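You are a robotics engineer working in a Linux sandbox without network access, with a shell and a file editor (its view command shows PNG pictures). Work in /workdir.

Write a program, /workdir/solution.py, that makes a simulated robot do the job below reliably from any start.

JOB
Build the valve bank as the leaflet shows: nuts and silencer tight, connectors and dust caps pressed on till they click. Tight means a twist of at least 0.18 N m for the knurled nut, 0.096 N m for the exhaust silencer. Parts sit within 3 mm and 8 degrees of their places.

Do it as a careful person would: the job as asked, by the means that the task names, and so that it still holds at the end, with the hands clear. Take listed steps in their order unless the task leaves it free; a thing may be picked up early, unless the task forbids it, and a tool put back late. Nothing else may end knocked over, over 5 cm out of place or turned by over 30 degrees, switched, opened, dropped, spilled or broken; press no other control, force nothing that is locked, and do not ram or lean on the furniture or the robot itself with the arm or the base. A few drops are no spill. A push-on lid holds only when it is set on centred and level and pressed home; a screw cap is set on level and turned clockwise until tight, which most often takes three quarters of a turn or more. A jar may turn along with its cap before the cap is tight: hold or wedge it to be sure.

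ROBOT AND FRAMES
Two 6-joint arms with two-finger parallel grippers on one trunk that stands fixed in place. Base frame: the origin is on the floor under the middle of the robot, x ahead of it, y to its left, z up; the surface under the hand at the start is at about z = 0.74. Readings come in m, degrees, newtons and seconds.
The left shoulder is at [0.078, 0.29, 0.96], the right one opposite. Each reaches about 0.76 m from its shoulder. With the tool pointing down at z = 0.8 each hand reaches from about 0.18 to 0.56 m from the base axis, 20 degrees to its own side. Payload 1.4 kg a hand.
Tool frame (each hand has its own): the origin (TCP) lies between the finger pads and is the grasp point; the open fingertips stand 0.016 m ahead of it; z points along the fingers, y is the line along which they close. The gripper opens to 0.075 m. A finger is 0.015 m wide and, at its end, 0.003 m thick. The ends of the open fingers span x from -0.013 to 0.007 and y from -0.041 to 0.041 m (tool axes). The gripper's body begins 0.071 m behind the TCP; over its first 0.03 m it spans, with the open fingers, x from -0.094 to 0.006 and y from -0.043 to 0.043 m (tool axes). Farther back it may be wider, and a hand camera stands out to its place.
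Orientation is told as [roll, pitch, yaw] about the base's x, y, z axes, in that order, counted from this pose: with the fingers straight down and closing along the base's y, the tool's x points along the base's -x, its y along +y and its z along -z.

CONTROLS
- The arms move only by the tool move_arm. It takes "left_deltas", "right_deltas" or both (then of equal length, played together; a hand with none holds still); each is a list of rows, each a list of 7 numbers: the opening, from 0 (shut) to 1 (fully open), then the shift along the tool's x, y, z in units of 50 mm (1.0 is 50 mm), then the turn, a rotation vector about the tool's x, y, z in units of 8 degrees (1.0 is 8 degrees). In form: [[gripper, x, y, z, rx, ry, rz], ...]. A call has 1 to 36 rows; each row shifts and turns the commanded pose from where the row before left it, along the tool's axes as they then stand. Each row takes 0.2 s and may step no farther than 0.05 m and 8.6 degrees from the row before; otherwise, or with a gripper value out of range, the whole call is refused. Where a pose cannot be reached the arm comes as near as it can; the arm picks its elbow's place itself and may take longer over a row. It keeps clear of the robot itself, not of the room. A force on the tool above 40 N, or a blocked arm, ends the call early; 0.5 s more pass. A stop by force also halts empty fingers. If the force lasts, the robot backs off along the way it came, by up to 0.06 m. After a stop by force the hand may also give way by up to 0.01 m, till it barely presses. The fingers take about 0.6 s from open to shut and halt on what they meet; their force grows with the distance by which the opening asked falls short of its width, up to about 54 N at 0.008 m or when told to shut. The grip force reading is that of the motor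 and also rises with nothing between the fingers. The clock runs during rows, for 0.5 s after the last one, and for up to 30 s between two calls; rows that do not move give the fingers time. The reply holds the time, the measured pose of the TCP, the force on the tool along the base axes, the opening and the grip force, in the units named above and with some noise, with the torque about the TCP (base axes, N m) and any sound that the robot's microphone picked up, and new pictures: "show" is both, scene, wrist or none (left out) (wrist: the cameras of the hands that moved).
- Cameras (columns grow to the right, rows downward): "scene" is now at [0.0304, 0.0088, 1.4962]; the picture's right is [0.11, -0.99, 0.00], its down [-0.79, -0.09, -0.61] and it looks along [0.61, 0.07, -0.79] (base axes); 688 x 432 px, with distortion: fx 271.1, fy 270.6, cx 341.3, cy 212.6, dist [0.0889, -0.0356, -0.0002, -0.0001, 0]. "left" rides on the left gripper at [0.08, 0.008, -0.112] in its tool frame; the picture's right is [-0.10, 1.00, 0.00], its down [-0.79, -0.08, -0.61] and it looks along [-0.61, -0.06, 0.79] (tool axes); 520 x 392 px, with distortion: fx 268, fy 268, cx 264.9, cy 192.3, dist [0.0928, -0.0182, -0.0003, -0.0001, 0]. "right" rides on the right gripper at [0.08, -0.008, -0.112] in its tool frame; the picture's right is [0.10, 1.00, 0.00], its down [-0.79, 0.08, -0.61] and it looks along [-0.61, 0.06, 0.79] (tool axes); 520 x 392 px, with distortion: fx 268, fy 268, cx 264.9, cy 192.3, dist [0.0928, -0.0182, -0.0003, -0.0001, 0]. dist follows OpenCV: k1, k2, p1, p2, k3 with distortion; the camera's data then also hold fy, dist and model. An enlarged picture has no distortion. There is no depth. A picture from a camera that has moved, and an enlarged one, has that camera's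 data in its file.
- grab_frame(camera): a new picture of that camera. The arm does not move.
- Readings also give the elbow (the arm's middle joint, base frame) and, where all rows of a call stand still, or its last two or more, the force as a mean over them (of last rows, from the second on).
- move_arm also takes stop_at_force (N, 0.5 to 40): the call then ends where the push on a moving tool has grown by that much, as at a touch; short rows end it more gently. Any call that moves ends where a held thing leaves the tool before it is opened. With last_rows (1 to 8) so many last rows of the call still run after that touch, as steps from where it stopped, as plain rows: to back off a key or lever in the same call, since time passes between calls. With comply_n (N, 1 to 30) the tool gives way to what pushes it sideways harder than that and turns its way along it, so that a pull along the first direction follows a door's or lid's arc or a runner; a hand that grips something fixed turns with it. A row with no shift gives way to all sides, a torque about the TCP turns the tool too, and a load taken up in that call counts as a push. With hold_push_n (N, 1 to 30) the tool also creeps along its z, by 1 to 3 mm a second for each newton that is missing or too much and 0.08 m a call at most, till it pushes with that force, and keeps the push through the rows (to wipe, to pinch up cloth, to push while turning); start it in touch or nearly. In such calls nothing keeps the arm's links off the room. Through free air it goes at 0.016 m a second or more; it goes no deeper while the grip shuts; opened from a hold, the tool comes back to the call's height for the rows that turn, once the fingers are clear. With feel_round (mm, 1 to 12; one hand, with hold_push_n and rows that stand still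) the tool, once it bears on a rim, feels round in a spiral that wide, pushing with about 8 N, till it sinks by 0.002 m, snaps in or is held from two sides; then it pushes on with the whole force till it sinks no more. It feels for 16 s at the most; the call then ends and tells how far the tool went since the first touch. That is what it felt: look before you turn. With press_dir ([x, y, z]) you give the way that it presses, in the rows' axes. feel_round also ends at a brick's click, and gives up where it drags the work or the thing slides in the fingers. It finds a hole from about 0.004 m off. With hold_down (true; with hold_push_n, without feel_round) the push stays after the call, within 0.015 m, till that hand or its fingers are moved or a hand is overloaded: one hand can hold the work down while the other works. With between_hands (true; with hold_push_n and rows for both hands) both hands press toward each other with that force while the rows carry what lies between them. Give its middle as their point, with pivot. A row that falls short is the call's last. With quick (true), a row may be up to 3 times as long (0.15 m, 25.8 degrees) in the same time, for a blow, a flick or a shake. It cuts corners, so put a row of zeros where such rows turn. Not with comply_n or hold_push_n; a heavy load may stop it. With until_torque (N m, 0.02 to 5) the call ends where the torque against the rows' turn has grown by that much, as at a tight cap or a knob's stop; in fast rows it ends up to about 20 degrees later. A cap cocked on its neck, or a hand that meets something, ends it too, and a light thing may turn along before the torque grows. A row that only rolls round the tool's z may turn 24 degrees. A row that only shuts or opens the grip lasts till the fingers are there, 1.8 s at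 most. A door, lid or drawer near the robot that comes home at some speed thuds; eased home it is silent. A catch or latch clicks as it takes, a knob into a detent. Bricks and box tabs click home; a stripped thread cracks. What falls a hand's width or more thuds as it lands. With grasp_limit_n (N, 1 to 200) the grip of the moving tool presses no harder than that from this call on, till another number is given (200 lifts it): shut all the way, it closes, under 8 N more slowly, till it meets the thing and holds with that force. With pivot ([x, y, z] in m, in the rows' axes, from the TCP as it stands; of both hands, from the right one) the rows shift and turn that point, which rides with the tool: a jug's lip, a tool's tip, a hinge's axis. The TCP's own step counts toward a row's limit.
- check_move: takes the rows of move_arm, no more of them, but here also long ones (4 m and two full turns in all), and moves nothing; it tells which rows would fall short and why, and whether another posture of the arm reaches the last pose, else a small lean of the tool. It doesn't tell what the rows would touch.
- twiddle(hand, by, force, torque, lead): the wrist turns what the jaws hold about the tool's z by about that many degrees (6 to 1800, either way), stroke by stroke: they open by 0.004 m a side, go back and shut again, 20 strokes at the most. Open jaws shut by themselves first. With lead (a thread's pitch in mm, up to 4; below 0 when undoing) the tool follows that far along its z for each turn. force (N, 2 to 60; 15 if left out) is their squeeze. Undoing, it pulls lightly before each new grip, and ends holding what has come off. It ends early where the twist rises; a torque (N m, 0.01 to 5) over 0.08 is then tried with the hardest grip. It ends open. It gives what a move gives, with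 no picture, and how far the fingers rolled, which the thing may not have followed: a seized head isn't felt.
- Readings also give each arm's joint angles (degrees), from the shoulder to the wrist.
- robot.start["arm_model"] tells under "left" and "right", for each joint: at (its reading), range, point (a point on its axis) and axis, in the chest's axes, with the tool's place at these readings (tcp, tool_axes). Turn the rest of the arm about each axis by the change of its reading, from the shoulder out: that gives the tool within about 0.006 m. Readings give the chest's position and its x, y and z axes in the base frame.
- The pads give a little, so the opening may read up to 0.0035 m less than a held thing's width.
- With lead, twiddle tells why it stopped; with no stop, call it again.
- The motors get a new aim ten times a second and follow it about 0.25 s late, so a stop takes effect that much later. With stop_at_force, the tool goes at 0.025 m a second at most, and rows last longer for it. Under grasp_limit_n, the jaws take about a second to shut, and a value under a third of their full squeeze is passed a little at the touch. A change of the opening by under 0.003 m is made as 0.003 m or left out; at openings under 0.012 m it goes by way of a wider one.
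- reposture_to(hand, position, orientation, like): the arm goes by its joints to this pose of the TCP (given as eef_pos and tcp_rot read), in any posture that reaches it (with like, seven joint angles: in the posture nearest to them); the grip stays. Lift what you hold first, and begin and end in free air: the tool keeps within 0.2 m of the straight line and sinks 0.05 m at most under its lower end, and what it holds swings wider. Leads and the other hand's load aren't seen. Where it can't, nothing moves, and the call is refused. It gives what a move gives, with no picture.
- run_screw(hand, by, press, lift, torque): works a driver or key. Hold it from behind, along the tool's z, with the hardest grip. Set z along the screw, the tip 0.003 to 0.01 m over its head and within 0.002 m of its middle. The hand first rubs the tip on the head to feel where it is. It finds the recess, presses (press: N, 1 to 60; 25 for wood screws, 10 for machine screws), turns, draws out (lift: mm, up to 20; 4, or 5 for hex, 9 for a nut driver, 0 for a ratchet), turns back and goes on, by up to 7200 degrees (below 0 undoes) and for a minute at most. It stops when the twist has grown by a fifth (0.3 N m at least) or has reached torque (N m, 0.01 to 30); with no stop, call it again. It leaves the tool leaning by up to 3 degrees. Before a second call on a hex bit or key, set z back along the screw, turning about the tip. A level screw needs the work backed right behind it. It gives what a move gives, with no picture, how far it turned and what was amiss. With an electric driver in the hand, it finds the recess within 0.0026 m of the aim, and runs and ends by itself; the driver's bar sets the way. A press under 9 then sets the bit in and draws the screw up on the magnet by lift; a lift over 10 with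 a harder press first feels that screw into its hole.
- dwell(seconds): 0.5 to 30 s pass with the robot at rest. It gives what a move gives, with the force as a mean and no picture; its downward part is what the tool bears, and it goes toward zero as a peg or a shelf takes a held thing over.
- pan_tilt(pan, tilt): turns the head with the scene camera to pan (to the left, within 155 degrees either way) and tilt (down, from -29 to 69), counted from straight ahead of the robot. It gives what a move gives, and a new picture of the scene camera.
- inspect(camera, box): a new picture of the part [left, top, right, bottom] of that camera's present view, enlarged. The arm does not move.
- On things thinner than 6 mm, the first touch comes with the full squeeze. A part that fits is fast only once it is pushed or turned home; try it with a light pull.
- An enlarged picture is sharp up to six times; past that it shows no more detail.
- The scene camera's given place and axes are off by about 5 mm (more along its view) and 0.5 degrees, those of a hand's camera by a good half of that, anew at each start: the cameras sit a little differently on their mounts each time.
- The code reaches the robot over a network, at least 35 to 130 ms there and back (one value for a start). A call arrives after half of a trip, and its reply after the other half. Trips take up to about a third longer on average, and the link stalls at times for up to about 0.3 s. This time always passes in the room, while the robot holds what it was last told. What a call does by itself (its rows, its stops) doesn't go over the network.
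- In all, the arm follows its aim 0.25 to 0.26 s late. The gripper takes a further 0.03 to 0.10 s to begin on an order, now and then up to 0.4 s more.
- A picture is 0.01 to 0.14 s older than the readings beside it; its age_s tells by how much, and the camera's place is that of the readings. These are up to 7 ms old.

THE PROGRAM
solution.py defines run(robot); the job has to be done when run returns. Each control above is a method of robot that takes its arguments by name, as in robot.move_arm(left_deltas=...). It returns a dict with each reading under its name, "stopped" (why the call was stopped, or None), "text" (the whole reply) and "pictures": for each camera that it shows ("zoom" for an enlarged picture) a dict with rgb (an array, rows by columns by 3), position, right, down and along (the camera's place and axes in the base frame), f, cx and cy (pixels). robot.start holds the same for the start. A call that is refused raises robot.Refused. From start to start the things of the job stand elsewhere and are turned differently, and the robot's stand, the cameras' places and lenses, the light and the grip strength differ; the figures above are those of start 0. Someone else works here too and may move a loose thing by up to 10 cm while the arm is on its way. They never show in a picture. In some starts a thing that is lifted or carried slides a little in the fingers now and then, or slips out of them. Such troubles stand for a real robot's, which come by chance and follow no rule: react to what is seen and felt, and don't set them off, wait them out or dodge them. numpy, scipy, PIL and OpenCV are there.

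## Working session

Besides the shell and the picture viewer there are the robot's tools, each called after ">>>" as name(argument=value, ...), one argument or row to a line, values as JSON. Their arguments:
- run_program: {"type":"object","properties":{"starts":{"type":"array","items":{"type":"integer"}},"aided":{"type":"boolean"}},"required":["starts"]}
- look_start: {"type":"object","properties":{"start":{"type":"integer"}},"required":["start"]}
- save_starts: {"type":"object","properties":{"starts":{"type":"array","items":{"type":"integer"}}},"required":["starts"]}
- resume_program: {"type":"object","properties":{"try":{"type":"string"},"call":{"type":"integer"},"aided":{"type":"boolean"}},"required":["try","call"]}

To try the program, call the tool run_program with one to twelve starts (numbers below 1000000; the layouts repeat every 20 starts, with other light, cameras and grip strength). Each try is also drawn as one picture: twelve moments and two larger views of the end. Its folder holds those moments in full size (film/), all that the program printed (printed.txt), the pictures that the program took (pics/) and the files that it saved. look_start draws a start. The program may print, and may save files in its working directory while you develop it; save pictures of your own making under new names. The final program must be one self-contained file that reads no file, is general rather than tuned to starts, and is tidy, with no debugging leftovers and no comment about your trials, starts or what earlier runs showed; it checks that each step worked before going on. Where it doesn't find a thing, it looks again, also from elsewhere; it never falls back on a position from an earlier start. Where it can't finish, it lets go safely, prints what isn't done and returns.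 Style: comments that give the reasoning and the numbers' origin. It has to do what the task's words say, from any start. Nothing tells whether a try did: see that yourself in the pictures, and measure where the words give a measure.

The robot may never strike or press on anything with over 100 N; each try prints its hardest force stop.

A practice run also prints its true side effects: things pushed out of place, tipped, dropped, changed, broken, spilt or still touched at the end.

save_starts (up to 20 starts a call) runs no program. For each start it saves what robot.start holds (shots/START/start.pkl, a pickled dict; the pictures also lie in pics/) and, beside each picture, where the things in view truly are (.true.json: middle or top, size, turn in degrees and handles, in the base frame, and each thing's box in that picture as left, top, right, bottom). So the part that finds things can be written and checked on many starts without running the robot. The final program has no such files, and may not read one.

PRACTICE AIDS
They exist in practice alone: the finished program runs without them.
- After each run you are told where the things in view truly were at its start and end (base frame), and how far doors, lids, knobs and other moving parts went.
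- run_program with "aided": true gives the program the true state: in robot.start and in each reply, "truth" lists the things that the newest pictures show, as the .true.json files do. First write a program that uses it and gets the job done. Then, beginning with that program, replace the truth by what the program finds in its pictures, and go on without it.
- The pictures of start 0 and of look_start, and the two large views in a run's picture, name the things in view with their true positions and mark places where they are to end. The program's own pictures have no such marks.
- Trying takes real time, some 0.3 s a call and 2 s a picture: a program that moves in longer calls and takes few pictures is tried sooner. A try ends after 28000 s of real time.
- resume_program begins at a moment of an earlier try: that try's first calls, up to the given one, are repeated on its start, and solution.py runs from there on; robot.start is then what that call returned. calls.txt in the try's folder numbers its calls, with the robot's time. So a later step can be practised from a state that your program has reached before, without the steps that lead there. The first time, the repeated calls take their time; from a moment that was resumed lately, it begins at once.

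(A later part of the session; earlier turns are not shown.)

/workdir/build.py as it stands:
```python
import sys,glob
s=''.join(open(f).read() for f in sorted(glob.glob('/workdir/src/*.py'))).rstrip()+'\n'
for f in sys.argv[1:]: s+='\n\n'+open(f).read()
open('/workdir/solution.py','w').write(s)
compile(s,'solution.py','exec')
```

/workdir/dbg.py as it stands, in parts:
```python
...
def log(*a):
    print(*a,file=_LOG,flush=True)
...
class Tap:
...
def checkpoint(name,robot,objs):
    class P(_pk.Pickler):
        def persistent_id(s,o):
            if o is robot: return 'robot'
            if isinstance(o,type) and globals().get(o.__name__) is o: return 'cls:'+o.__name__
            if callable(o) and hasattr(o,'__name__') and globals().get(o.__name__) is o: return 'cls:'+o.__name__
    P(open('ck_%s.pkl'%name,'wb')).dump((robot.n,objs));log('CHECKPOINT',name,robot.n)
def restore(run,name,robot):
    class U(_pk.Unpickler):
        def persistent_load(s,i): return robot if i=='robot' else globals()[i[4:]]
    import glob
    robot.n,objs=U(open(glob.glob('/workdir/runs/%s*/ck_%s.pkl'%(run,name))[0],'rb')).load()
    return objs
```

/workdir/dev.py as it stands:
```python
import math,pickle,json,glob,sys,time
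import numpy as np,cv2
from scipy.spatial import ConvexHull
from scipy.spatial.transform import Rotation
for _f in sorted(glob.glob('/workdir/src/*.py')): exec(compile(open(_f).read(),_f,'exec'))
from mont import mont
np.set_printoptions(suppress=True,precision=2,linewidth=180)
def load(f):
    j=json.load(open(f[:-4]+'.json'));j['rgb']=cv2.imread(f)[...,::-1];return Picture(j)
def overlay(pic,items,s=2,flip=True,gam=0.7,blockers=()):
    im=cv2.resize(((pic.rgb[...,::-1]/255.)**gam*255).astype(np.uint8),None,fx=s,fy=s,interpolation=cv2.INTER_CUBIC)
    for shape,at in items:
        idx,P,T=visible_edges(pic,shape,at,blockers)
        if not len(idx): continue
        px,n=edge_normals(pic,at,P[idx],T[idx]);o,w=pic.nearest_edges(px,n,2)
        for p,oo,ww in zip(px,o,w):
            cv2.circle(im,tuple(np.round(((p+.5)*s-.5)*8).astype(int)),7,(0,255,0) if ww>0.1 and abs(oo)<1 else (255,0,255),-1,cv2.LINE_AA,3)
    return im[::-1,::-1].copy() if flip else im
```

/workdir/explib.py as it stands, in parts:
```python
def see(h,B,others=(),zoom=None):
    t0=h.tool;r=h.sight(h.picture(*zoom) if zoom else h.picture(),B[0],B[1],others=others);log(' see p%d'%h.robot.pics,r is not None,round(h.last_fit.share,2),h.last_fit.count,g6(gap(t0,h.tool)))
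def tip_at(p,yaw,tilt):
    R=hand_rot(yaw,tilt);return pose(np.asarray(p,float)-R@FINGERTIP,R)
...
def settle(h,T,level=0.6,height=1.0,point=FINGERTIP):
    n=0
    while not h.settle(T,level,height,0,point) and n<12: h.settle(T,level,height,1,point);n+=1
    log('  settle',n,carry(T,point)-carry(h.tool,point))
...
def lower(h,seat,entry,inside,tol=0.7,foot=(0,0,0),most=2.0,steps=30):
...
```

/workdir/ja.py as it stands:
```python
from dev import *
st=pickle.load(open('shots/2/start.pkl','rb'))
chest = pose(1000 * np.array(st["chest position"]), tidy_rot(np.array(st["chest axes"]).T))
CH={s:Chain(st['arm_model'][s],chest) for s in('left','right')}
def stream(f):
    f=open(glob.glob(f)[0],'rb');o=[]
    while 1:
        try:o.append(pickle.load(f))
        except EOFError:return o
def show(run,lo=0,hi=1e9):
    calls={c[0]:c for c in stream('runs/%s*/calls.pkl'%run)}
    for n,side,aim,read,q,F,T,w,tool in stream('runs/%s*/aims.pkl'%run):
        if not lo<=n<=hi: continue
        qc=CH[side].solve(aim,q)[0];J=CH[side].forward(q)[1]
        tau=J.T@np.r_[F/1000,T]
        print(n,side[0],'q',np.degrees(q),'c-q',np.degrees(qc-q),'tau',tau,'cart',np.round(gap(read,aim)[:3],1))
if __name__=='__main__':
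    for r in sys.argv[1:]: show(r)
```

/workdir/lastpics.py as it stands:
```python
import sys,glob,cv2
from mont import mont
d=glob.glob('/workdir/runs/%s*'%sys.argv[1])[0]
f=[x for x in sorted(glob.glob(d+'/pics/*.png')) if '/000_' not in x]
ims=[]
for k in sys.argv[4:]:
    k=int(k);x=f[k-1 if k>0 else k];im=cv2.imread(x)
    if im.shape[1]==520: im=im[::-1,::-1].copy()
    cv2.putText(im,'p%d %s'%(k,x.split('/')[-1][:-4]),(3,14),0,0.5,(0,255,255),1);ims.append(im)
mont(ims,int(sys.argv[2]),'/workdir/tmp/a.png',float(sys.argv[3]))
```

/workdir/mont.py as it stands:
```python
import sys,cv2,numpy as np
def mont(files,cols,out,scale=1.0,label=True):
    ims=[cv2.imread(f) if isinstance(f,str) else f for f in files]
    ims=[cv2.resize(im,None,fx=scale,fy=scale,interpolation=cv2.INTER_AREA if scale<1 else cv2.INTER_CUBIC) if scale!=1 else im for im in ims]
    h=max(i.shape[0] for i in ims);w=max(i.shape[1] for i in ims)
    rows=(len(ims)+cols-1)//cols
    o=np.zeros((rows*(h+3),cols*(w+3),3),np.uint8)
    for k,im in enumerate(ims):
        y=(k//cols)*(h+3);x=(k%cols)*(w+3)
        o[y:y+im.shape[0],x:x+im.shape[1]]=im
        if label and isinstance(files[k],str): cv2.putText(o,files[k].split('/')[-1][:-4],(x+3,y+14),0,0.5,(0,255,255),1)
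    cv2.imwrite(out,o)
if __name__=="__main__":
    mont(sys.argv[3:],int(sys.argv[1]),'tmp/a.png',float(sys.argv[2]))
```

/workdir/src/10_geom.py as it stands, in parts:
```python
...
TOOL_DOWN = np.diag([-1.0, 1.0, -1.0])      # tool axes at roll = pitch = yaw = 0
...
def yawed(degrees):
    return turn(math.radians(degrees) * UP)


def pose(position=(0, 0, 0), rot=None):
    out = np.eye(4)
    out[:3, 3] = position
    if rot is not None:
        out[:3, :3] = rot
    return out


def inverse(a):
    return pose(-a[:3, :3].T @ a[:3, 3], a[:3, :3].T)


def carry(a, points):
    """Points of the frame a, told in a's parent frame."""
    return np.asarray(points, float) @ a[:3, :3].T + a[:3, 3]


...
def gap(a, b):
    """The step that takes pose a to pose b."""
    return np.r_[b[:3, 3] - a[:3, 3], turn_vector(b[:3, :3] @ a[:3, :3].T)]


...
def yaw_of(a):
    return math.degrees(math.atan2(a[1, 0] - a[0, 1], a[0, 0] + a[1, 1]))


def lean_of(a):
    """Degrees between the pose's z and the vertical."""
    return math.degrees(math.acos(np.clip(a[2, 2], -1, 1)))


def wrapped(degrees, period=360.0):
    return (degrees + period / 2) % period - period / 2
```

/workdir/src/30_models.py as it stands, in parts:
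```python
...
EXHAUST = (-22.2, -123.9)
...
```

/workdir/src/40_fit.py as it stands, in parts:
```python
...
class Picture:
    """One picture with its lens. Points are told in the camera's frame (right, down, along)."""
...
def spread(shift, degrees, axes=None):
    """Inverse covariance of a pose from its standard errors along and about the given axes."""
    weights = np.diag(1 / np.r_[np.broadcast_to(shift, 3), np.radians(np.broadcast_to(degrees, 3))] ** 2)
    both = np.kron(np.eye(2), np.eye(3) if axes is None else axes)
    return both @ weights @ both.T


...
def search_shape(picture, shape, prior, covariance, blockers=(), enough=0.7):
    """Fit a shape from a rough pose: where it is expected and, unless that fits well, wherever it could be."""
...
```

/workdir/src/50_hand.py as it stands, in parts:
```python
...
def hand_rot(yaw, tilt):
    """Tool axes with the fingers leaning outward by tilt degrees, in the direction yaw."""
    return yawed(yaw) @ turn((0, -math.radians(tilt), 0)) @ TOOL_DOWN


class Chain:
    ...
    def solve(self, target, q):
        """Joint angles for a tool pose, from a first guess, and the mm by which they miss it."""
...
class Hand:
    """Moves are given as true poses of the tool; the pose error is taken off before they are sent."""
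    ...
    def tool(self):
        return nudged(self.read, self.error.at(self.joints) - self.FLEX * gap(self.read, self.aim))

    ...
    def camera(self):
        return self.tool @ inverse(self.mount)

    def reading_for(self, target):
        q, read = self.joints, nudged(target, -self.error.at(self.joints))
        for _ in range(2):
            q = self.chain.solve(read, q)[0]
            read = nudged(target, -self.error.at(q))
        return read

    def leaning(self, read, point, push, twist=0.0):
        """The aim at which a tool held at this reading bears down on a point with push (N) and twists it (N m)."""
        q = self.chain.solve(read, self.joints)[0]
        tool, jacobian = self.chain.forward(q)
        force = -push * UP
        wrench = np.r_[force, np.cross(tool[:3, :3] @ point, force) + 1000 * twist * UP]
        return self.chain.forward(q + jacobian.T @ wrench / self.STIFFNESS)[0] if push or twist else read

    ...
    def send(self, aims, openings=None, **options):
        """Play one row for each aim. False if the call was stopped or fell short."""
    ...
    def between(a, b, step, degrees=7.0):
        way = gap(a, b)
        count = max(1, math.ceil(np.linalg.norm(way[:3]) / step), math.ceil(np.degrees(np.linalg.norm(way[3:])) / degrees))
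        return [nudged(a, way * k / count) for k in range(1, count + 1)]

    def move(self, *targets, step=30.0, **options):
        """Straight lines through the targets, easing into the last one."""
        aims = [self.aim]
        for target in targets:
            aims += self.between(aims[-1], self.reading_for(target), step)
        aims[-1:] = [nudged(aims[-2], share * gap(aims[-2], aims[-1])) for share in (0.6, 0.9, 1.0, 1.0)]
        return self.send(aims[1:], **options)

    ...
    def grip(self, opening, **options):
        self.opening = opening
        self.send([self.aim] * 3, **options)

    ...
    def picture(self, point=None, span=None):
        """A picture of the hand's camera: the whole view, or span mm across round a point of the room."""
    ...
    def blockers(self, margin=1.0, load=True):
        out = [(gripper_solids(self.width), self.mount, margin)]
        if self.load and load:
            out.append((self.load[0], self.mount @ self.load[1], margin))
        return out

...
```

>>> resume_program(
  try="009_start2",
  call=18,
)

```text
start 2: the program ran to its end; ended at 84 s after 51 calls; force stops 0; side effects: bank silencer is still touched; picture: runs/014_start2/film.png
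truly, at the start (base frame, m): steel spacer middle [0.442, 0.372, 0.752], turned -98.0 degrees; seal ring middle [0.502, 0.364, 0.752], turned -98.0 degrees; solenoid coil middle [0.593, 0.351, 0.77], turned -98.0 degrees; steel spacer middle [0.432, 0.301, 0.752], turned -98.0 degrees; seal ring middle [0.492, 0.292, 0.752], turned -98.0 degrees; solenoid coil middle [0.583, 0.28, 0.77], turned -98.0 degrees; steel spacer middle [0.422, 0.23, 0.752], turned -98.0 degrees; seal ring middle [0.482, 0.221, 0.752], turned -98.0 degrees; solenoid coil middle [0.573, 0.208, 0.77], turned -98.0 degrees; knurled nut middle [0.52, -0.246, 0.754], turned -77.0 degrees; valve connector middle [0.585, -0.231, 0.763], turned -77.0 degrees; dust cap middle [0.462, -0.26, 0.755], turned -77.0 degrees; knurled nut middle [0.537, -0.316, 0.754], turned -77.0 degrees; valve connector middle [0.602, -0.301, 0.763], turned -77.0 degrees; dust cap middle [0.479, -0.33, 0.755], turned -77.0 degrees; knurled nut middle [0.553, -0.386, 0.754], turned -77.0 degrees
truly, at the end (base frame, m): steel spacer middle [0.442, 0.372, 0.752], turned -98.0 degrees; seal ring middle [0.502, 0.364, 0.752], turned -98.0 degrees; solenoid coil middle [0.593, 0.351, 0.77], turned -98.0 degrees; steel spacer middle [0.432, 0.301, 0.752], turned -98.0 degrees; seal ring middle [0.492, 0.292, 0.752], turned -98.0 degrees; solenoid coil middle [0.583, 0.28, 0.77], turned -98.0 degrees; steel spacer middle [0.422, 0.23, 0.752], turned -98.0 degrees; seal ring middle [0.482, 0.221, 0.752], turned -98.0 degrees; solenoid coil middle [0.573, 0.208, 0.77], turned -98.0 degrees; knurled nut middle [0.52, -0.246, 0.754], turned -77.0 degrees; valve connector middle [0.585, -0.231, 0.763], turned -77.0 degrees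; dust cap middle [0.462, -0.26, 0.755], turned -77.0 degrees; knurled nut middle [0.537, -0.316, 0.754], turned -77.0 degrees; valve connector middle [0.602, -0.301, 0.763], turned -77.0 degrees; dust cap middle [0.479, -0.33, 0.755], turned -77.0 degrees; knurled nut middle [0.553, -0.386, 0.754], turned -77.0 degrees
```

```bash
cd /workdir; cut -c1-200 runs/014*/log.txt; python3 lastpics.py 014 3 0.8 3 7 -1
```

```text
 part p1 0.94 470 [ 1.35  0.84 -0.15 -0.07  0.03  0.31]
 part p2 0.94 455 [-0.    0.15  0.03 -0.03  0.01 -0.13]
  settle 9 [-0.58 -0.41 -0.41]
 width 17.2 26.4 [0.6 0.3 0.7]
 width 17.2 [-0.9 -0.3 -1.5]
 inhand p3 0.96 333 [-0.04  0.8  -0.9   0.14  0.22 -0.07] tool frame [ 6.31  0.2  18.81] sd [0.06 0.06 0.19 0.31 0.49 0.13]
 see p4 True 0.82 728 [ 0.97  0.02  0.89 -0.1   0.16  0.02]
 see p5 True 0.81 713 [ 0.01  1.13  0.39  0.05 -0.06 -0.04]
 inhand p6 0.98 330 [ 0.02  0.12 -0.03  0.13 -0.04  0.22] tool frame [ 6.23  0.24 18.9 ] sd [0.06 0.06 0.19 0.31 0.5  0.14]
CHECKPOINT b 40
   z13.8 push 0.0 [41] [-0.79  0.09 15.24] lean 0.2 yaw 0.3 aim-read [-0.74  1.02 -1.3   0.05 -0.16 -0.25] F [0.9 0.  0. ] [ 0.    0.06 -0.01] w 17.2
   z12.3 push 0.0 [42] [-0.85  0.18 14.27] lean 0.0 yaw 0.3 aim-read [-0.14  0.9  -1.81  0.   -0.04 -0.3 ] F [-0.4 -0.2  0.7] [-0.01  0.05  0.02] w 17.2
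   z10.8 push 0.0 [43] [-0.34  0.02 12.45] lean 0.1 yaw 0.3 aim-read [-0.19  0.88 -1.51  0.09 -0.09 -0.3 ] F [2.3 0.2 0.1] [-0.03  0.04  0.03] w 17.2
   z9.3 push 0.0 [44] [-0.45  0.13 11.29] lean 0.1 yaw 0.3 aim-read [ 0.03  1.15 -1.82  0.09 -0.09 -0.3 ] F [-0.8 -0.4  1.2] [0.02 0.02 0.03] w 17.2
   z7.8 push 0.0 [45] [0.3  0.17 9.9 ] lean 0.1 yaw 0.3 aim-read [-0.06  0.64 -1.93  0.08 -0.08 -0.3 ] F [ 0.2 -0.6  1.3] [0.02 0.06 0.03] w 17.2
   z6.3 push 0.0 [46] [0.49 0.49 8.42] lean 0.2 yaw 0.4 aim-read [ 0.21 -0.13 -1.94  0.04 -0.15 -0.44] F [0.4 0.6 0.2] [-0.01  0.02 -0.01] w 17.2
   z4.8 push 0.0 [47] [1.17 0.   7.59] lean 0.0 yaw 0.5 aim-read [-0.63 -0.08 -2.55 -0.   -0.03 -0.43] F [-0.2  1.2  1.2] [0.02 0.05 0.  ] w 17.2
   z4.8 push 0.0 [48] [0.23 0.26 6.8 ] lean 0.1 yaw 0.1 aim-read [ 0.03 -0.92 -1.85  0.08 -0.08 -0.18] F [ 1.6 -0.4 -0.3] [ 0.01 -0.01  0.04] w 17.2
   z3.3 push 0.0 [49] [0.25 0.61 6.39] lean 0.0 yaw 0.2 aim-read [ 0.2  -0.82 -2.86 -0.01 -0.03 -0.18] F [-0.5  0.2  0.6] [-0.03  0.06 -0.02] w 17.2
   z1.8 push 0.0 [50] [0.29 0.31 4.92] lean 0.1 yaw 0.2 aim-read [ 0.14 -0.95 -2.87 -0.05 -0.1  -0.23] F [-1.7  0.3  1. ] [-0.02  0.05 -0.01] w 17.2
  in after 10
 inhand p7 0.98 331 [-0.05 -0.04 -0.01 -0.13  0.12  0.18] tool frame [ 6.29  0.26 18.87] sd [0.06 0.06 0.19 0.31 0.44 0.13]
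 see p8 True 0.82 700 [ 0.15  0.46  0.05  0.02 -0.02  0.06]
    [52] [0.49 0.37 5.59] lean 0.1 yaw 0.3 aim-read [ 0.48 -1.43 -3.48 -0.06 -0.02 -0.11] F [-1.7  0.3  1. ] [-0.02  0.05 -0.01] w 17.2
   press 3 [53] [ 1.37 -0.15  3.96] lean 0.1 yaw 0.4 aim-read [-10.88  -5.2   -9.34  -1.35   2.56  -0.37] F [2.2 1.1 2.2] [-0.06  0.06  0.02] w 17.2
   press 5 [54] [ 1.6  -0.25  4.08] lean 0.1 yaw 0.5 aim-read [-17.91  -9.11 -18.1   -2.23   4.24  -0.56] F [-1.4  0.8  4.5] [ 0.04 -0.04  0.  ] w 17.2
 inhand p9 0.97 332 [ 0.01  0.03 -0.22 -0.35  0.35  0.02] tool frame [ 6.38  0.26 19.08] sd [0.06 0.06 0.19 0.31 0.45 0.13]
 see p10 True 0.81 681 [-0.64 -0.02 -0.4  -0.01  0.07  0.04]
    [56] [1.14 0.22 4.18] lean 0.3 yaw 0.4 aim-read [-17.72  -9.39 -18.8   -2.27   4.36  -0.48] F [-1.4  0.8  4.5] [ 0.04 -0.04  0.  ] w 17.2
CHECKPOINT c 56
   -10 [57] [ 0.62 -0.58  3.2 ] lean 0.6 yaw -9.4 aim-read [-15.76  -6.63 -13.78  -2.03   3.19  -0.79] F [0.7 0.3 3.5] [-0.03 -0.06  0.08] w 17.2
   -20 [58] [1.27 0.06 2.92] lean 0.6 yaw -19.2 aim-read [-16.31  -7.52 -14.94  -2.04   3.35  -0.93] F [ 0.6 -0.2  3.8] [ 0.   -0.03  0.1 ] w 17.2
   -30 [59] [ 0.72 -0.55  2.75] lean 0.6 yaw -29.4 aim-read [-16.93  -6.8  -15.37  -2.11   3.63  -0.63] F [-0.1 -0.1  4.9] [-0.03  0.05  0.01] w 17.2
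 see p11 True 0.83 909 [-0.32  0.5   0.98  0.04 -0.07 -0.01]
   -40 [61] [1.14 0.18 3.06] lean 0.6 yaw -39.0 aim-read [-16.61  -7.36 -15.86  -2.07   3.78  -0.88] F [ 0.9 -0.3  4.5] [0.02 0.03 0.1 ] w 17.2
   -50 [62] [ 0.95 -0.12  3.16] lean 0.6 yaw -49.0 aim-read [-16.49  -6.81 -15.52  -2.05   3.99  -0.72] F [-2.1 -0.5  1.9] [-0.07 -0.04  0.09] w 17.2
   -60 [63] [ 1.15 -0.37  3.15] lean 0.6 yaw -59.2 aim-read [-16.27  -6.48 -15.07  -1.93   3.93  -0.46] F [-0.6 -1.   3.7] [-0.04  0.09  0.11] w 17.2
 see p12 True 0.86 644 [-0.36 -0.5   0.68 -0.1   0.01 -0.02]
   -70 [65] [ 1.06 -0.29  2.78] lean 0.5 yaw -69.4 aim-read [-15.39  -5.96 -14.19  -1.55   3.87  -0.22] F [-2.9 -3.3  3.5] [0.12 0.04 0.1 ] w 17.2
   -80 [66] [ 1.3  -0.27  2.82] lean 0.8 yaw -79.3 aim-read [-14.62  -5.26 -13.97  -1.65   3.54  -0.29] F [-0.9  0.5  2.9] [-0.04  0.03  0.07] w 17.2
   -90 [67] [ 1.5  -0.54  2.9 ] lean 0.7 yaw -89.4 aim-read [-13.75  -4.44 -13.38  -1.28   3.4   -0.23] F [ 1.2 -0.7  3.6] [-0.08  0.09  0.06] w 17.2
 see p13 True 0.88 457 [-0.53 -0.99  0.6  -0.01 -0.01  0.02]
 inhand p14 0.92 331 [-0.02 -0.06  0.08 -0.16  0.82  0.1 ] tool frame [ 6.33  0.2  19.02] sd [0.06 0.08 0.22 0.39 0.45 0.12]
    [69] [ 0.31 -0.58  3.58] lean 0.8 yaw -89.2 aim-read [-13.61  -3.79 -13.86  -1.15   3.25  -0.19] F [ 1.2 -0.7  3.6] [-0.08  0.09  0.06] w 17.2
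CHECKPOINT d 69
```

View /workdir/tmp/a.png

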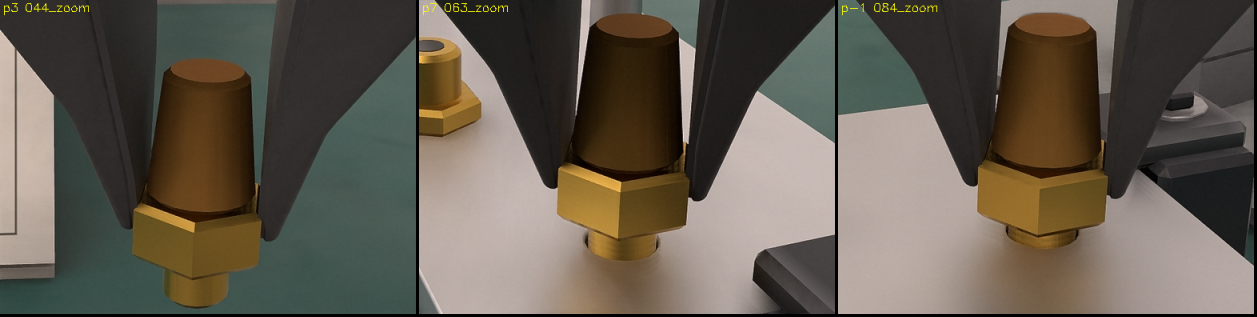

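```bash
cd /workdir; cat >> explib.py <<'E'
def strokes(h,B,seat,sh,z,hold,tilt,y0,y1,width,force,n,step=10,push=2,mid=8,others=(),stop=0.35,period=None):
    W=B[1];yaw=yaw_of(inverse(seat)@h.tool@h.load[1]) if h.load else 0
    at=lambda z,y: tip_at(carry(seat@pose([0,0,z],yawed(y)),hold),yaw_of(seat)+y,tilt)
    for s in range(n):
        h.send(h.between(h.aim,h.read,6)+[h.read]);h.load=None;h.grip(width+10)
        ynow=yaw_of(inverse(seat)@h.tool@pose(rot=(hand_rot(0,tilt)).T))
        h.move(*[at(z,y) for y in np.linspace(ynow,y0,14)[1:]]);see(h,B,others)
        w=seat@pose([0,0,z],yawed(yaw))
        pic=h.picture(carry(w,(0,0,mid)),60)
        f=search_shape(pic,sh,inverse(h.camera)@w,np.linalg.inv(spread((0.5,0.5,1.5),(1,1,10),inverse(h.camera)[:3,:3])),h.blockers())
        p=inverse(seat)@h.camera@f.at;z=p[2,3];yaw=yaw_of(p);log('STROKE',s,'p%d'%h.robot.pics,round(f.share,2),p[:3,3],'lean %.1f yaw %.1f'%(lean_of(p),yaw))
        ys=y0 if period is None else y0+wrapped(yaw-y0,period)
        h.move(at(z,ys));settle(h,at(z,ys),0.7,1.0);h.grip(0,grasp_limit_n=force);log('  w',h.width)
        g=inverse(at(z,ys))@seat@pose([0,0,z],yawed(ys));h.load=(sh,g);out=[]
        for y in np.arange(ys-step,y1-1,-step):
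            p=inverse(seat)@h.tool@g
            a=h.leaning(h.reading_for(at(p[2,3],y)),g[:3,3],push);h.send(h.between(h.aim,a,5,5)+[a])
            p=inverse(seat)@h.tool@g;lag=np.degrees(h.chain.solve(h.aim,h.joints)[0]-h.joints)
            out.append('%.0f:z%.1f t%.2f/%.2f l%.1f w%.1f'%(y,p[2,3],h.torque[2],-h.torque@h.read[:3,2],lag[5],h.width))
            if -h.torque@h.read[:3,2]>stop: log('  ',' | '.join(out));return z
        log('  ',' | '.join(out));yaw=yaw+y-ys;z=p[2,3]
        checkpoint('s%d'%s,h.robot,ALL)
E
cat > exp7.py <<'E'
def run(robot):
    global ALL
    robot=Tap(robot);ALL=R,L,B=restore('014','d',robot);h=R;W=B[1];sh=h.load[0]
    strokes(h,B,W@pose([*EXHAUST,0]),sh,3.5,(-1.5,0,2.5),20,80,-40,21,20,8,period=60,stop=0.25)
    see(h,B);h.picture(carry(W,(*EXHAUST,8)),60)
    checkpoint('e',robot,ALL)
E
python3 build.py dbg.py explib.py exp7.py
```

```text
(no output)
```

>>> resume_program(
  try="014_start2",
  call=69,
)

```text
start 2: the program ran to its end; ended at 343 s after 176 calls; force stops 0; side effects: bank silencer is still touched; picture: runs/015_start2/film.png
truly, at the start (base frame, m): steel spacer middle [0.442, 0.372, 0.752], turned -98.0 degrees; seal ring middle [0.502, 0.364, 0.752], turned -98.0 degrees; solenoid coil middle [0.593, 0.351, 0.77], turned -98.0 degrees; steel spacer middle [0.432, 0.301, 0.752], turned -98.0 degrees; seal ring middle [0.492, 0.292, 0.752], turned -98.0 degrees; solenoid coil middle [0.583, 0.28, 0.77], turned -98.0 degrees; steel spacer middle [0.422, 0.23, 0.752], turned -98.0 degrees; seal ring middle [0.482, 0.221, 0.752], turned -98.0 degrees; solenoid coil middle [0.573, 0.208, 0.77], turned -98.0 degrees; knurled nut middle [0.52, -0.246, 0.754], turned -77.0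 degrees; valve connector middle [0.585, -0.231, 0.763], turned -77.0 degrees; dust cap middle [0.462, -0.26, 0.755], turned -77.0 degrees; knurled nut middle [0.537, -0.316, 0.754], turned -77.0 degrees; valve connector middle [0.602, -0.301, 0.763], turned -77.0 degrees; dust cap middle [0.479, -0.33, 0.755], turned -77.0 degrees; knurled nut middle [0.553, -0.386, 0.754], turned -77.0 degrees
truly, at the end (base frame, m): steel spacer middle [0.442, 0.372, 0.752], turned -98.0 degrees; seal ring middle [0.502, 0.364, 0.752], turned -98.0 degrees; solenoid coil middle [0.593, 0.351, 0.77], turned -98.0 degrees; steel spacer middle [0.432, 0.301, 0.752], turned -98.0 degrees; seal ring middle [0.492, 0.292, 0.752], turned -98.0 degrees; solenoid coil middle [0.583, 0.28, 0.77], turned -98.0 degrees; steel spacer middle [0.422, 0.23, 0.752], turned -98.0 degrees; seal ring middle [0.482, 0.221, 0.752], turned -98.0 degrees; solenoid coil middle [0.573, 0.208, 0.77], turned -98.0 degrees; knurled nut middle [0.52, -0.246, 0.754], turned -77.0 degrees; valve connector middle [0.585, -0.231, 0.763], turned -77.0 degrees; dust cap middle [0.462, -0.26, 0.755], turned -77.0 degrees; knurled nut middle [0.537, -0.316, 0.754], turned -77.0 degrees; valve connector middle [0.602, -0.301, 0.763], turned -77.0 degrees; dust cap middle [0.479, -0.33, 0.755], turned -77.0 degrees; knurled nut middle [0.553, -0.386, 0.754], turned -77.0 degrees
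```

```bash
cd /workdir; cut -c1-600 runs/015*/log.txt; python3 lastpics.py 015 3 0.8 2 -3 -1
```

```text
 see p1 True 0.63 465 [-0.69 -0.11  1.31 -0.05  0.1  -0.19]
STROKE 0 p2 0.92 [-0.61  0.49  4.76] lean 0.4 yaw -29.7
  settle 3 [ 0.38  0.54 -0.11]
  w 17.2
   80:z4.0 t0.04/0.05 l0.6 w17.2 | 70:z3.7 t0.08/0.05 l0.3 w17.2 | 60:z3.4 t0.05/0.05 l0.8 w17.2 | 50:z3.1 t0.04/0.02 l0.3 w17.2 | 40:z3.0 t0.06/0.07 l0.4 w17.2 | 30:z2.8 t0.06/0.05 l0.7 w17.2 | 20:z2.8 t0.07/0.08 l0.6 w17.2 | 10:z2.7 t0.06/0.08 l0.6 w17.2 | 0:z2.4 t0.07/0.06 l0.5 w17.2 | -10:z2.3 t0.08/0.06 l0.8 w17.2 | -20:z2.4 t0.06/0.05 l0.8 w17.2 | -30:z2.4 t0.08/0.06 l0.5 w17.2 | -40:z2.0 t0.06/0.07 l0.5 w17.2
CHECKPOINT s0 92
 see p3 True 0.65 446 [-0.1  -0.28  1.04  0.11 -0.09 -0.11]
STROKE 1 p4 0.96 [-0.7   0.39  4.59] lean 0.3 yaw -159.0
  settle 0 [-0.53 -0.18  0.86]
  w 17.2
   71:z4.6 t0.08/0.04 l0.7 w17.2 | 61:z4.3 t0.04/0.02 l0.3 w17.2 | 51:z3.9 t0.05/0.04 l0.8 w17.2 | 41:z3.6 t0.07/0.07 l0.4 w17.2 | 31:z3.4 t0.06/0.06 l0.5 w17.2 | 21:z3.5 t0.06/0.08 l0.8 w17.2 | 11:z3.3 t0.08/0.05 l0.5 w17.2 | 1:z3.4 t0.09/0.06 l0.5 w17.2 | -9:z3.1 t0.08/0.05 l0.3 w17.2 | -19:z2.8 t0.09/0.05 l0.5 w17.2 | -29:z2.8 t0.09/0.07 l0.4 w17.2 | -39:z2.7 t0.06/0.05 l0.1 w17.2
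CHECKPOINT s1 111
 see p5 True 0.65 448 [-0.22 -0.25  0.85  0.08 -0.01 -0.18]
STROKE 2 p6 0.96 [-0.66  0.47  4.1 ] lean 0.4 yaw 81.2
  settle 2 [-0.04 -0.29 -0.25]
  w 17.2
   71:z2.8 t0.08/0.08 l0.7 w17.2 | 61:z3.0 t0.12/0.09 l0.4 w17.2 | 51:z2.4 t0.09/0.06 l0.6 w17.2 | 41:z2.2 t0.06/0.07 l0.7 w17.2 | 31:z2.0 t0.05/0.04 l0.6 w17.2 | 21:z1.6 t0.08/0.08 l0.5 w17.2 | 11:z1.6 t0.02/0.04 l0.6 w17.2 | 1:z1.6 t0.06/0.06 l0.8 w17.2 | -9:z1.8 t0.02/0.02 l0.7 w17.2 | -19:z1.5 t0.07/0.08 l0.4 w17.2 | -29:z1.3 t0.04/0.02 l0.6 w17.2 | -39:z1.2 t0.09/0.06 l0.5 w17.2
CHECKPOINT s2 132
 see p7 True 0.65 450 [-0.22  0.47  0.88  0.11 -0.03 -0.14]
STROKE 3 p8 0.96 [-0.56  0.43  3.88] lean 0.3 yaw -38.3
  settle 3 [-0.08 -0.24 -0.73]
  w 17.2
   72:z4.4 t0.09/0.06 l0.7 w17.2 | 62:z4.2 t0.06/0.05 l0.7 w17.2 | 52:z3.7 t0.06/0.04 l0.6 w17.2 | 42:z3.4 t0.06/0.04 l0.5 w17.2 | 32:z3.7 t0.04/0.02 l0.4 w17.2 | 22:z3.2 t0.06/0.06 l0.7 w17.2 | 12:z3.1 t0.03/0.01 l0.5 w17.2 | 2:z3.1 t0.09/0.07 l0.5 w17.2 | -8:z3.2 t0.08/0.07 l0.5 w17.2 | -18:z2.7 t0.07/0.03 l0.3 w17.2 | -28:z2.5 t0.10/0.09 l0.5 w17.2 | -38:z2.5 t0.02/-0.05 l0.5 w17.2
CHECKPOINT s3 154
 see p9 True 0.65 443 [-0.21  0.56  0.81  0.07 -0.03 -0.14]
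STROKE 4 p10 0.96 [-0.69  0.38  3.53] lean 0.3 yaw -158.0
  settle 1 [-0.5  -0.34 -0.78]
  w 17.2
   72:z3.4 t0.07/0.04 l0.8 w17.2 | 62:z3.2 t0.08/0.05 l0.5 w17.2 | 52:z2.3 t0.07/0.03 l0.7 w17.2 | 42:z1.6 t0.08/0.05 l0.6 w17.2 | 32:z1.8 t0.05/0.06 l0.6 w17.2 | 22:z2.0 t0.08/0.08 l0.7 w17.2 | 12:z1.7 t0.10/0.09 l0.6 w17.2 | 2:z1.4 t0.09/0.04 l0.6 w17.2 | -8:z1.8 t0.09/0.06 l0.4 w17.2 | -18:z1.2 t0.04/0.04 l0.6 w17.2 | -28:z1.5 t0.05/0.04 l0.8 w17.2 | -38:z1.2 t0.10/0.10 l0.5 w17.2
CHECKPOINT s4 174
 see p11 True 0.67 449 [-0.28  0.73  0.99  0.11 -0.02 -0.15]
STROKE 5 p12 0.98 [-0.52  0.54  3.08] lean 0.4 yaw 82.5
  settle 3 [-0.24  0.33 -0.14]
  w 17.2
   73:z2.2 t0.06/0.06 l0.9 w17.2 | 63:z1.8 t0.03/0.03 l0.7 w17.2 | 53:z1.5 t0.10/0.09 l0.7 w17.2 | 43:z1.1 t0.04/0.02 l0.5 w17.2 | 33:z0.9 t0.03/-0.01 l0.4 w17.2 | 23:z1.0 t0.07/0.06 l0.5 w17.2 | 13:z0.6 t0.03/0.04 l0.6 w17.2 | 3:z0.5 t0.10/0.08 l0.5 w17.2 | -7:z0.4 t0.04/0.03 l0.7 w17.2 | -17:z0.3 t0.05/0.06 l0.8 w17.2 | -27:z0.2 t0.04/0.02 l0.9 w17.2 | -37:z0.3 t0.06/0.05 l0.9 w17.2
CHECKPOINT s5 196
 see p13 True 0.67 445 [-0.16  0.4   0.86  0.07 -0.09 -0.17]
STROKE 6 p14 0.98 [-0.58  0.44  2.87] lean 0.3 yaw -36.3
  settle 6 [-0.02  0.65 -0.18]
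  w 17.2
   74:z2.9 t0.06/0.02 l0.8 w17.2 | 64:z1.8 t0.07/0.06 l0.6 w17.2 | 54:z1.5 t0.06/0.04 l0.4 w17.2 | 44:z0.9 t0.06/0.07 l0.7 w17.2 | 34:z1.3 t0.01/-0.00 l0.5 w17.2 | 24:z1.1 t0.10/0.09 l0.8 w17.2 | 14:z0.9 t0.07/0.06 l0.6 w17.2 | 4:z0.8 t0.04/0.04 l0.6 w17.2 | -6:z0.6 t0.02/0.02 l0.6 w17.2 | -16:z0.5 t0.04/0.03 l0.8 w17.2 | -26:z0.4 t0.05/0.06 l0.7 w17.2 | -36:z0.4 t0.06/0.06 l0.8 w17.2
CHECKPOINT s6 221
 see p15 True 0.64 446 [-0.19  0.29  0.98  0.07 -0.07 -0.05]
STROKE 7 p16 0.97 [-0.68  0.49  2.49] lean 0.3 yaw -155.6
  settle 3 [0.18 0.08 0.13]
  w 17.2
   74:z1.8 t0.05/0.06 l0.5 w17.2 | 64:z1.3 t0.08/0.08 l1.1 w17.2 | 54:z0.7 t0.07/0.05 l0.5 w17.2 | 44:z0.3 t0.09/0.08 l0.5 w17.2 | 34:z0.2 t0.02/-0.02 l0.5 w17.2 | 24:z0.1 t0.10/0.08 l0.5 w17.2 | 14:z0.2 t0.09/0.06 l0.6 w17.2 | 4:z-0.1 t0.09/0.07 l0.4 w17.2 | -6:z-0.3 t0.06/0.04 l0.4 w17.2 | -16:z-0.1 t0.08/0.07 l0.8 w17.2 | -26:z-0.3 t0.06/0.02 l0.6 w17.2 | -36:z-0.2 t0.08/0.07 l0.6 w17.2
CHECKPOINT s7 243
 see p17 True 0.91 462 [-0.31 -1.02  0.82  0.09 -0.    0.01]
CHECKPOINT e 245
```

View /workdir/tmp/a.png

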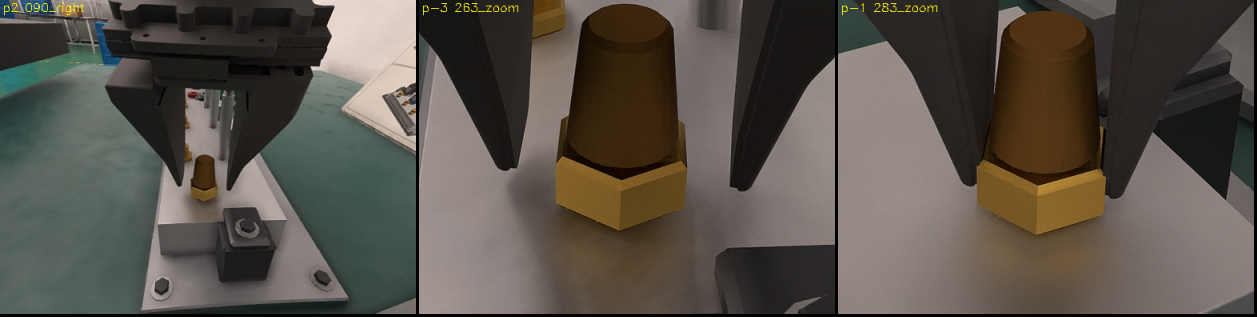

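```bash
cd /workdir; cat > exp7.py <<'E'
def run(robot):
    global ALL
    t=_time.time()
    robot=Tap(robot);ALL=R,L,B=restore('015','e',robot);h=R;W=B[1];sh=h.load[0]
    strokes(h,B,W@pose([*EXHAUST,0]),sh,2.1,(-1.5,0,3),20,80,-40,21,20,10,period=60,stop=0.2,step=6,push=1)
    see(h,B);h.picture(carry(W,(*EXHAUST,8)),60)
    checkpoint('e',robot,ALL);log('real',_time.time()-t)
E
python3 build.py dbg.py explib.py exp7.py
```

```text
(no output)
```

>>> resume_program(
  try="015_start2",
  call=245,
)

```text
start 2: the program ran to its end; ended at 492 s after 110 calls; force stops 0; side effects: bank silencer is still touched; picture: runs/016_start2/film.png
truly, at the start (base frame, m): steel spacer middle [0.442, 0.372, 0.752], turned -98.0 degrees; seal ring middle [0.502, 0.364, 0.752], turned -98.0 degrees; solenoid coil middle [0.593, 0.351, 0.77], turned -98.0 degrees; steel spacer middle [0.432, 0.301, 0.752], turned -98.0 degrees; seal ring middle [0.492, 0.292, 0.752], turned -98.0 degrees; solenoid coil middle [0.583, 0.28, 0.77], turned -98.0 degrees; steel spacer middle [0.422, 0.23, 0.752], turned -98.0 degrees; seal ring middle [0.482, 0.221, 0.752], turned -98.0 degrees; solenoid coil middle [0.573, 0.208, 0.77], turned -98.0 degrees; knurled nut middle [0.52, -0.246, 0.754], turned -77.0 degrees; valve connector middle [0.585, -0.231, 0.763], turned -77.0 degrees; dust cap middle [0.462, -0.26, 0.755], turned -77.0 degrees; knurled nut middle [0.537, -0.316, 0.754], turned -77.0 degrees; valve connector middle [0.602, -0.301, 0.763], turned -77.0 degrees; dust cap middle [0.479, -0.33, 0.755], turned -77.0 degrees; knurled nut middle [0.553, -0.386, 0.754], turned -77.0 degrees
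truly, at the end (base frame, m): steel spacer middle [0.442, 0.372, 0.752], turned -98.0 degrees; seal ring middle [0.502, 0.364, 0.752], turned -98.0 degrees; solenoid coil middle [0.593, 0.351, 0.77], turned -98.0 degrees; steel spacer middle [0.432, 0.301, 0.752], turned -98.0 degrees; seal ring middle [0.492, 0.292, 0.752], turned -98.0 degrees; solenoid coil middle [0.583, 0.28, 0.77], turned -98.0 degrees; steel spacer middle [0.422, 0.23, 0.752], turned -98.0 degrees; seal ring middle [0.482, 0.221, 0.752], turned -98.0 degrees; solenoid coil middle [0.573, 0.208, 0.77], turned -98.0 degrees; knurled nut middle [0.52, -0.246, 0.754], turned -77.0 degrees; valve connector middle [0.585, -0.231, 0.763], turned -77.0 degrees; dust cap middle [0.462, -0.26, 0.755], turned -77.0 degrees; knurled nut middle [0.537, -0.316, 0.754], turned -77.0 degrees; valve connector middle [0.602, -0.301, 0.763], turned -77.0 degrees; dust cap middle [0.479, -0.33, 0.755], turned -77.0 degrees; knurled nut middle [0.553, -0.386, 0.754], turned -77.0 degrees
```

```bash
cd /workdir; grep -E 'STROKE|real|\[[0-9]+\] ' runs/016*/log.txt; tail -5 runs/016*/log.txt | cut -c1-900; python3 lastpics.py 016 3 0.8 2 -3 -1
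```

```text
STROKE 0 p2 0.97 [-0.63  0.41  2.25] lean 0.3 yaw -35.2
STROKE 1 p4 0.97 [-0.55  0.42  1.96] lean 0.2 yaw -154.9
STROKE 2 p6 0.95 [-0.64  0.37  1.66] lean 0.2 yaw 79.8
STROKE 3 p8 0.97 [-0.66  0.5   1.18] lean 0.3 yaw -39.2
real 129.88046717643738
  w 17.2
   75:z0.4 t0.19/0.15 l1.0 w17.2 | 69:z0.4 t0.17/0.16 l1.1 w17.2 | 63:z0.2 t0.20/0.17 l1.4 w17.4 | 57:z0.0 t0.22/0.19 l1.6 w17.4 | 51:z-0.4 t0.30/0.26 l1.6 w18.1
 see p9 True 0.8 675 [-0.41  0.65  0.44  0.1   0.04 -0.02]
CHECKPOINT e 355
real 129.88046717643738
```

```bash
cd /workdir; tail -10 runs/016*/log.txt | cut -c1-700 | head -6
```

```text
   74:z0.7 t0.07/0.06 l0.6 w17.2 | 68:z0.7 t0.00/-0.00 l0.7 w17.2 | 62:z0.4 t0.07/0.05 l0.4 w17.2 | 56:z0.1 t0.10/0.09 l0.4 w17.2 | 50:z0.2 t0.08/0.04 l0.6 w17.2 | 44:z-0.3 t0.05/0.05 l0.6 w17.2 | 38:z-0.5 t0.05/0.03 l0.4 w17.2 | 32:z-0.5 t0.08/0.09 l0.6 w17.2 | 26:z-0.5 t0.07/0.08 l0.5 w17.2 | 20:z-0.4 t0.05/0.05 l0.4 w17.2 | 14:z-0.4 t0.04/0.04 l0.3 w17.2 | 8:z-0.4 t0.04/0.05 l0.6 w17.2 | 2:z-0.1 t0.12/0.05 l0.3 w17.2 | -4:z-0.4 t0.08/0.09 l0.3 w17.2 | -10:z-0.6 t0.07/0.01 l0.4 w17.2 | -16:z-0.5 t0.06/0.03 l0.4 w17.2 | -22:z-0.7 t0.07/0.12 l0.4 w17.2 | -28:z-0.5 t0.04/0.02 l0.7 w17.2 | -34:z-0.5 t0.07/0.03 l0.8 w17.2 | -40:z-0.5 t0.09/0.09 l0.9 w17.2
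CHECKPOINT s2 337
 see p7 True 0.67 424 [-0.39  0.02  0.9   0.11 -0.04 -0.1 ]
STROKE 3 p8 0.97 [-0.66  0.5   1.18] lean 0.3 yaw -39.2
  settle 4 [-0.55 -0.1   0.22]
  w 17.2
```

View /workdir/tmp/a.png

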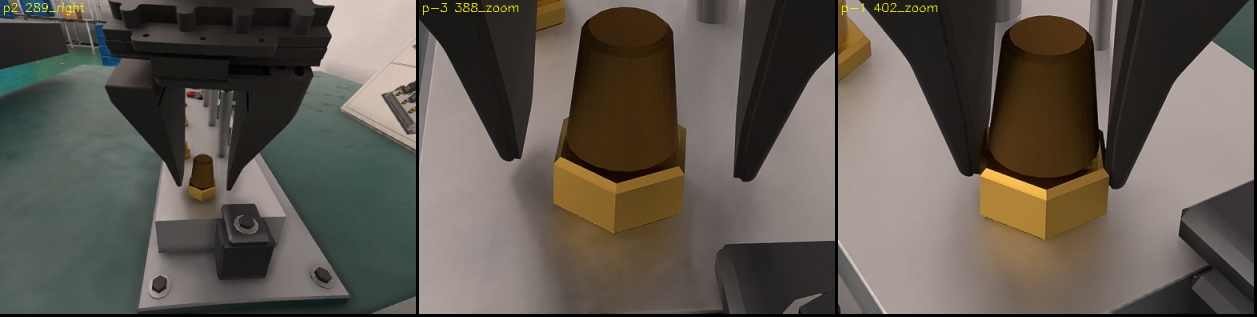

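```bash
cd /workdir
cat > t13.py <<'E'
from ja import *
def rd(r,s='right'):
    return pose(1000*np.array(r[s+'_eef_pos']),Rotation.from_euler('xyz',r[s+'_tcp_rot'],degrees=True).as_matrix()@TOOL_DOWN)
M0=inverse(rd(st))@Picture(st['pictures']['right']).camera
print(M0[:3,3])
for run in ('009','014','015'):
    calls=stream('runs/%s*/calls.pkl'%run);fs=[f for f in sorted(glob.glob('runs/%s*/pics/*.png'%run)) if '/000_' not in f]
    pc=[c for c in calls if c[1] in('inspect','grab_frame')];fs=fs[-len(pc):];last=st if run=='009' else None;k=0
    for c in calls:
        if c[1] in('inspect','grab_frame'):
            p=load(fs[k]);k+=1
            if last and c[2]['camera']=='right':
                r=rd(last);print(run,c[0],c[1][:4],'tool',np.round(gap(M0,inverse(r)@p.camera)*[1,1,1,57.3,57.3,57.3],2),'world',np.round(gap(r@M0,p.camera)[:3],2),last['right_tcp_rot'])
        else: last=c[3]
E
python3 t13.py | awk 'NR<14 || NR%3==0'
```

```text
[  80.98   -7.9  -111.33]
009 1 grab tool [-0.2   0.1  -0.    0.01  0.01 -0.03] world [0.2 0.1 0. ] [-0.7, 0.2, -0.1]
009 2 insp tool [-0.2   0.1  -0.    0.02  0.01 -0.04] world [0.2 0.1 0. ] [-0.7, 0.2, -0.1]
009 6 grab tool [-0.07  0.11 -0.49  0.01  0.01 -0.01] world [-0.08  0.09  0.49] [0.2, -14.7, 10.4]
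009 8 grab tool [-0.22  0.5  -0.14  0.02 -0.05 -0.02] world [-0.28  0.44  0.22] [-0.8, -26.6, 48.3]
009 10 grab tool [-0.38  0.26 -0.54  0.08  0.06  0.03] world [0.04 0.24 0.67] [2.6, -32.3, -2.6]
009 20 insp tool [-0.3  -0.16 -0.35  0.03 -0.01 -0.  ] world [ 0.1  -0.14  0.45] [-0.3, -31.5, 11.0]
009 22 insp tool [ 0.2   0.06 -0.52  0.14 -0.01  0.01] world [-0.45 -0.03  0.33] [-0.4, -31.9, 11.8]
009 28 insp tool [-0.55 -0.03 -0.56  0.02  0.02 -0.04] world [0.19 0.01 0.77] [-0.3, -31.1, 11.8]
009 30 grab tool [1.59 0.2  0.52 0.02 0.54 0.06] world [-1.07 -0.03 -1.3 ] [-0.6, -32.7, 12.0]
009 32 grab tool [-0.15  0.44 -0.18  0.04 -0.08 -0.01] world [-0.1   0.43  0.24] [0.8, -30.3, 17.8]
009 33 insp tool [ 0.03  0.78 -0.05  0.07 -0.09 -0.04] world [-0.3   0.73  0.04] [0.8, -30.3, 17.8]
009 34 insp tool [ 0.27  0.81  0.16  0.08 -0.11 -0.03] world [-0.4   0.73 -0.26] [0.8, -30.3, 17.8]
014 22 insp tool [-0.48  0.12 -0.66  0.16  0.1   0.  ] world [0.06 0.09 0.82] [1.5, -34.5, -19.1]
014 39 grab tool [-0.63  0.33 -0.45 -0.   -0.05  0.02] world [-0.15  0.41  0.72] [-1.2, -33.4, 59.0]
014 52 grab tool [-0.43  0.86 -0.34  0.12 -0.05  0.07] world [-0.64  0.6   0.51] [-1.0, -33.3, 58.6]
014 60 grab tool [-0.2   0.64 -0.59  0.08 -0.01 -0.01] world [-0.45  0.48  0.6 ] [0.5, -34.6, 28.1]
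014 69 insp tool [-0.58 -0.35 -0.39  0.18  0.05 -0.06] world [ 0.03 -0.46  0.64] [2.9, -34.0, -33.0]
015 96 grab tool [-0.52  0.68 -0.14  0.08 -0.19 -0.03] world [-0.58  0.57  0.3 ] [-1.8, -20.6, 78.4]
015 116 insp tool [-0.47  0.76 -0.28  0.04 -0.14  0.07] world [-0.69  0.49  0.41] [-1.7, -20.9, 78.7]
015 158 grab tool [-0.79  0.74 -0.15  0.03 -0.1   0.05] world [-0.6   0.83  0.4 ] [-1.8, -20.9, 78.6]
015 179 insp tool [-0.85  0.64 -0.24  0.04 -0.16  0.06] world [-0.49  0.83  0.51] [-1.7, -20.9, 78.5]
015 225 grab tool [-0.65  0.5  -0.22  0.06 -0.09 -0.02] world [-0.39  0.62  0.43] [-1.5, -21.2, 78.6]
015 245 insp tool [-0.56 -0.58  0.14  0.16  0.06 -0.03] world [ 0.11 -0.8   0.04] [2.2, -20.7, -37.6]
```

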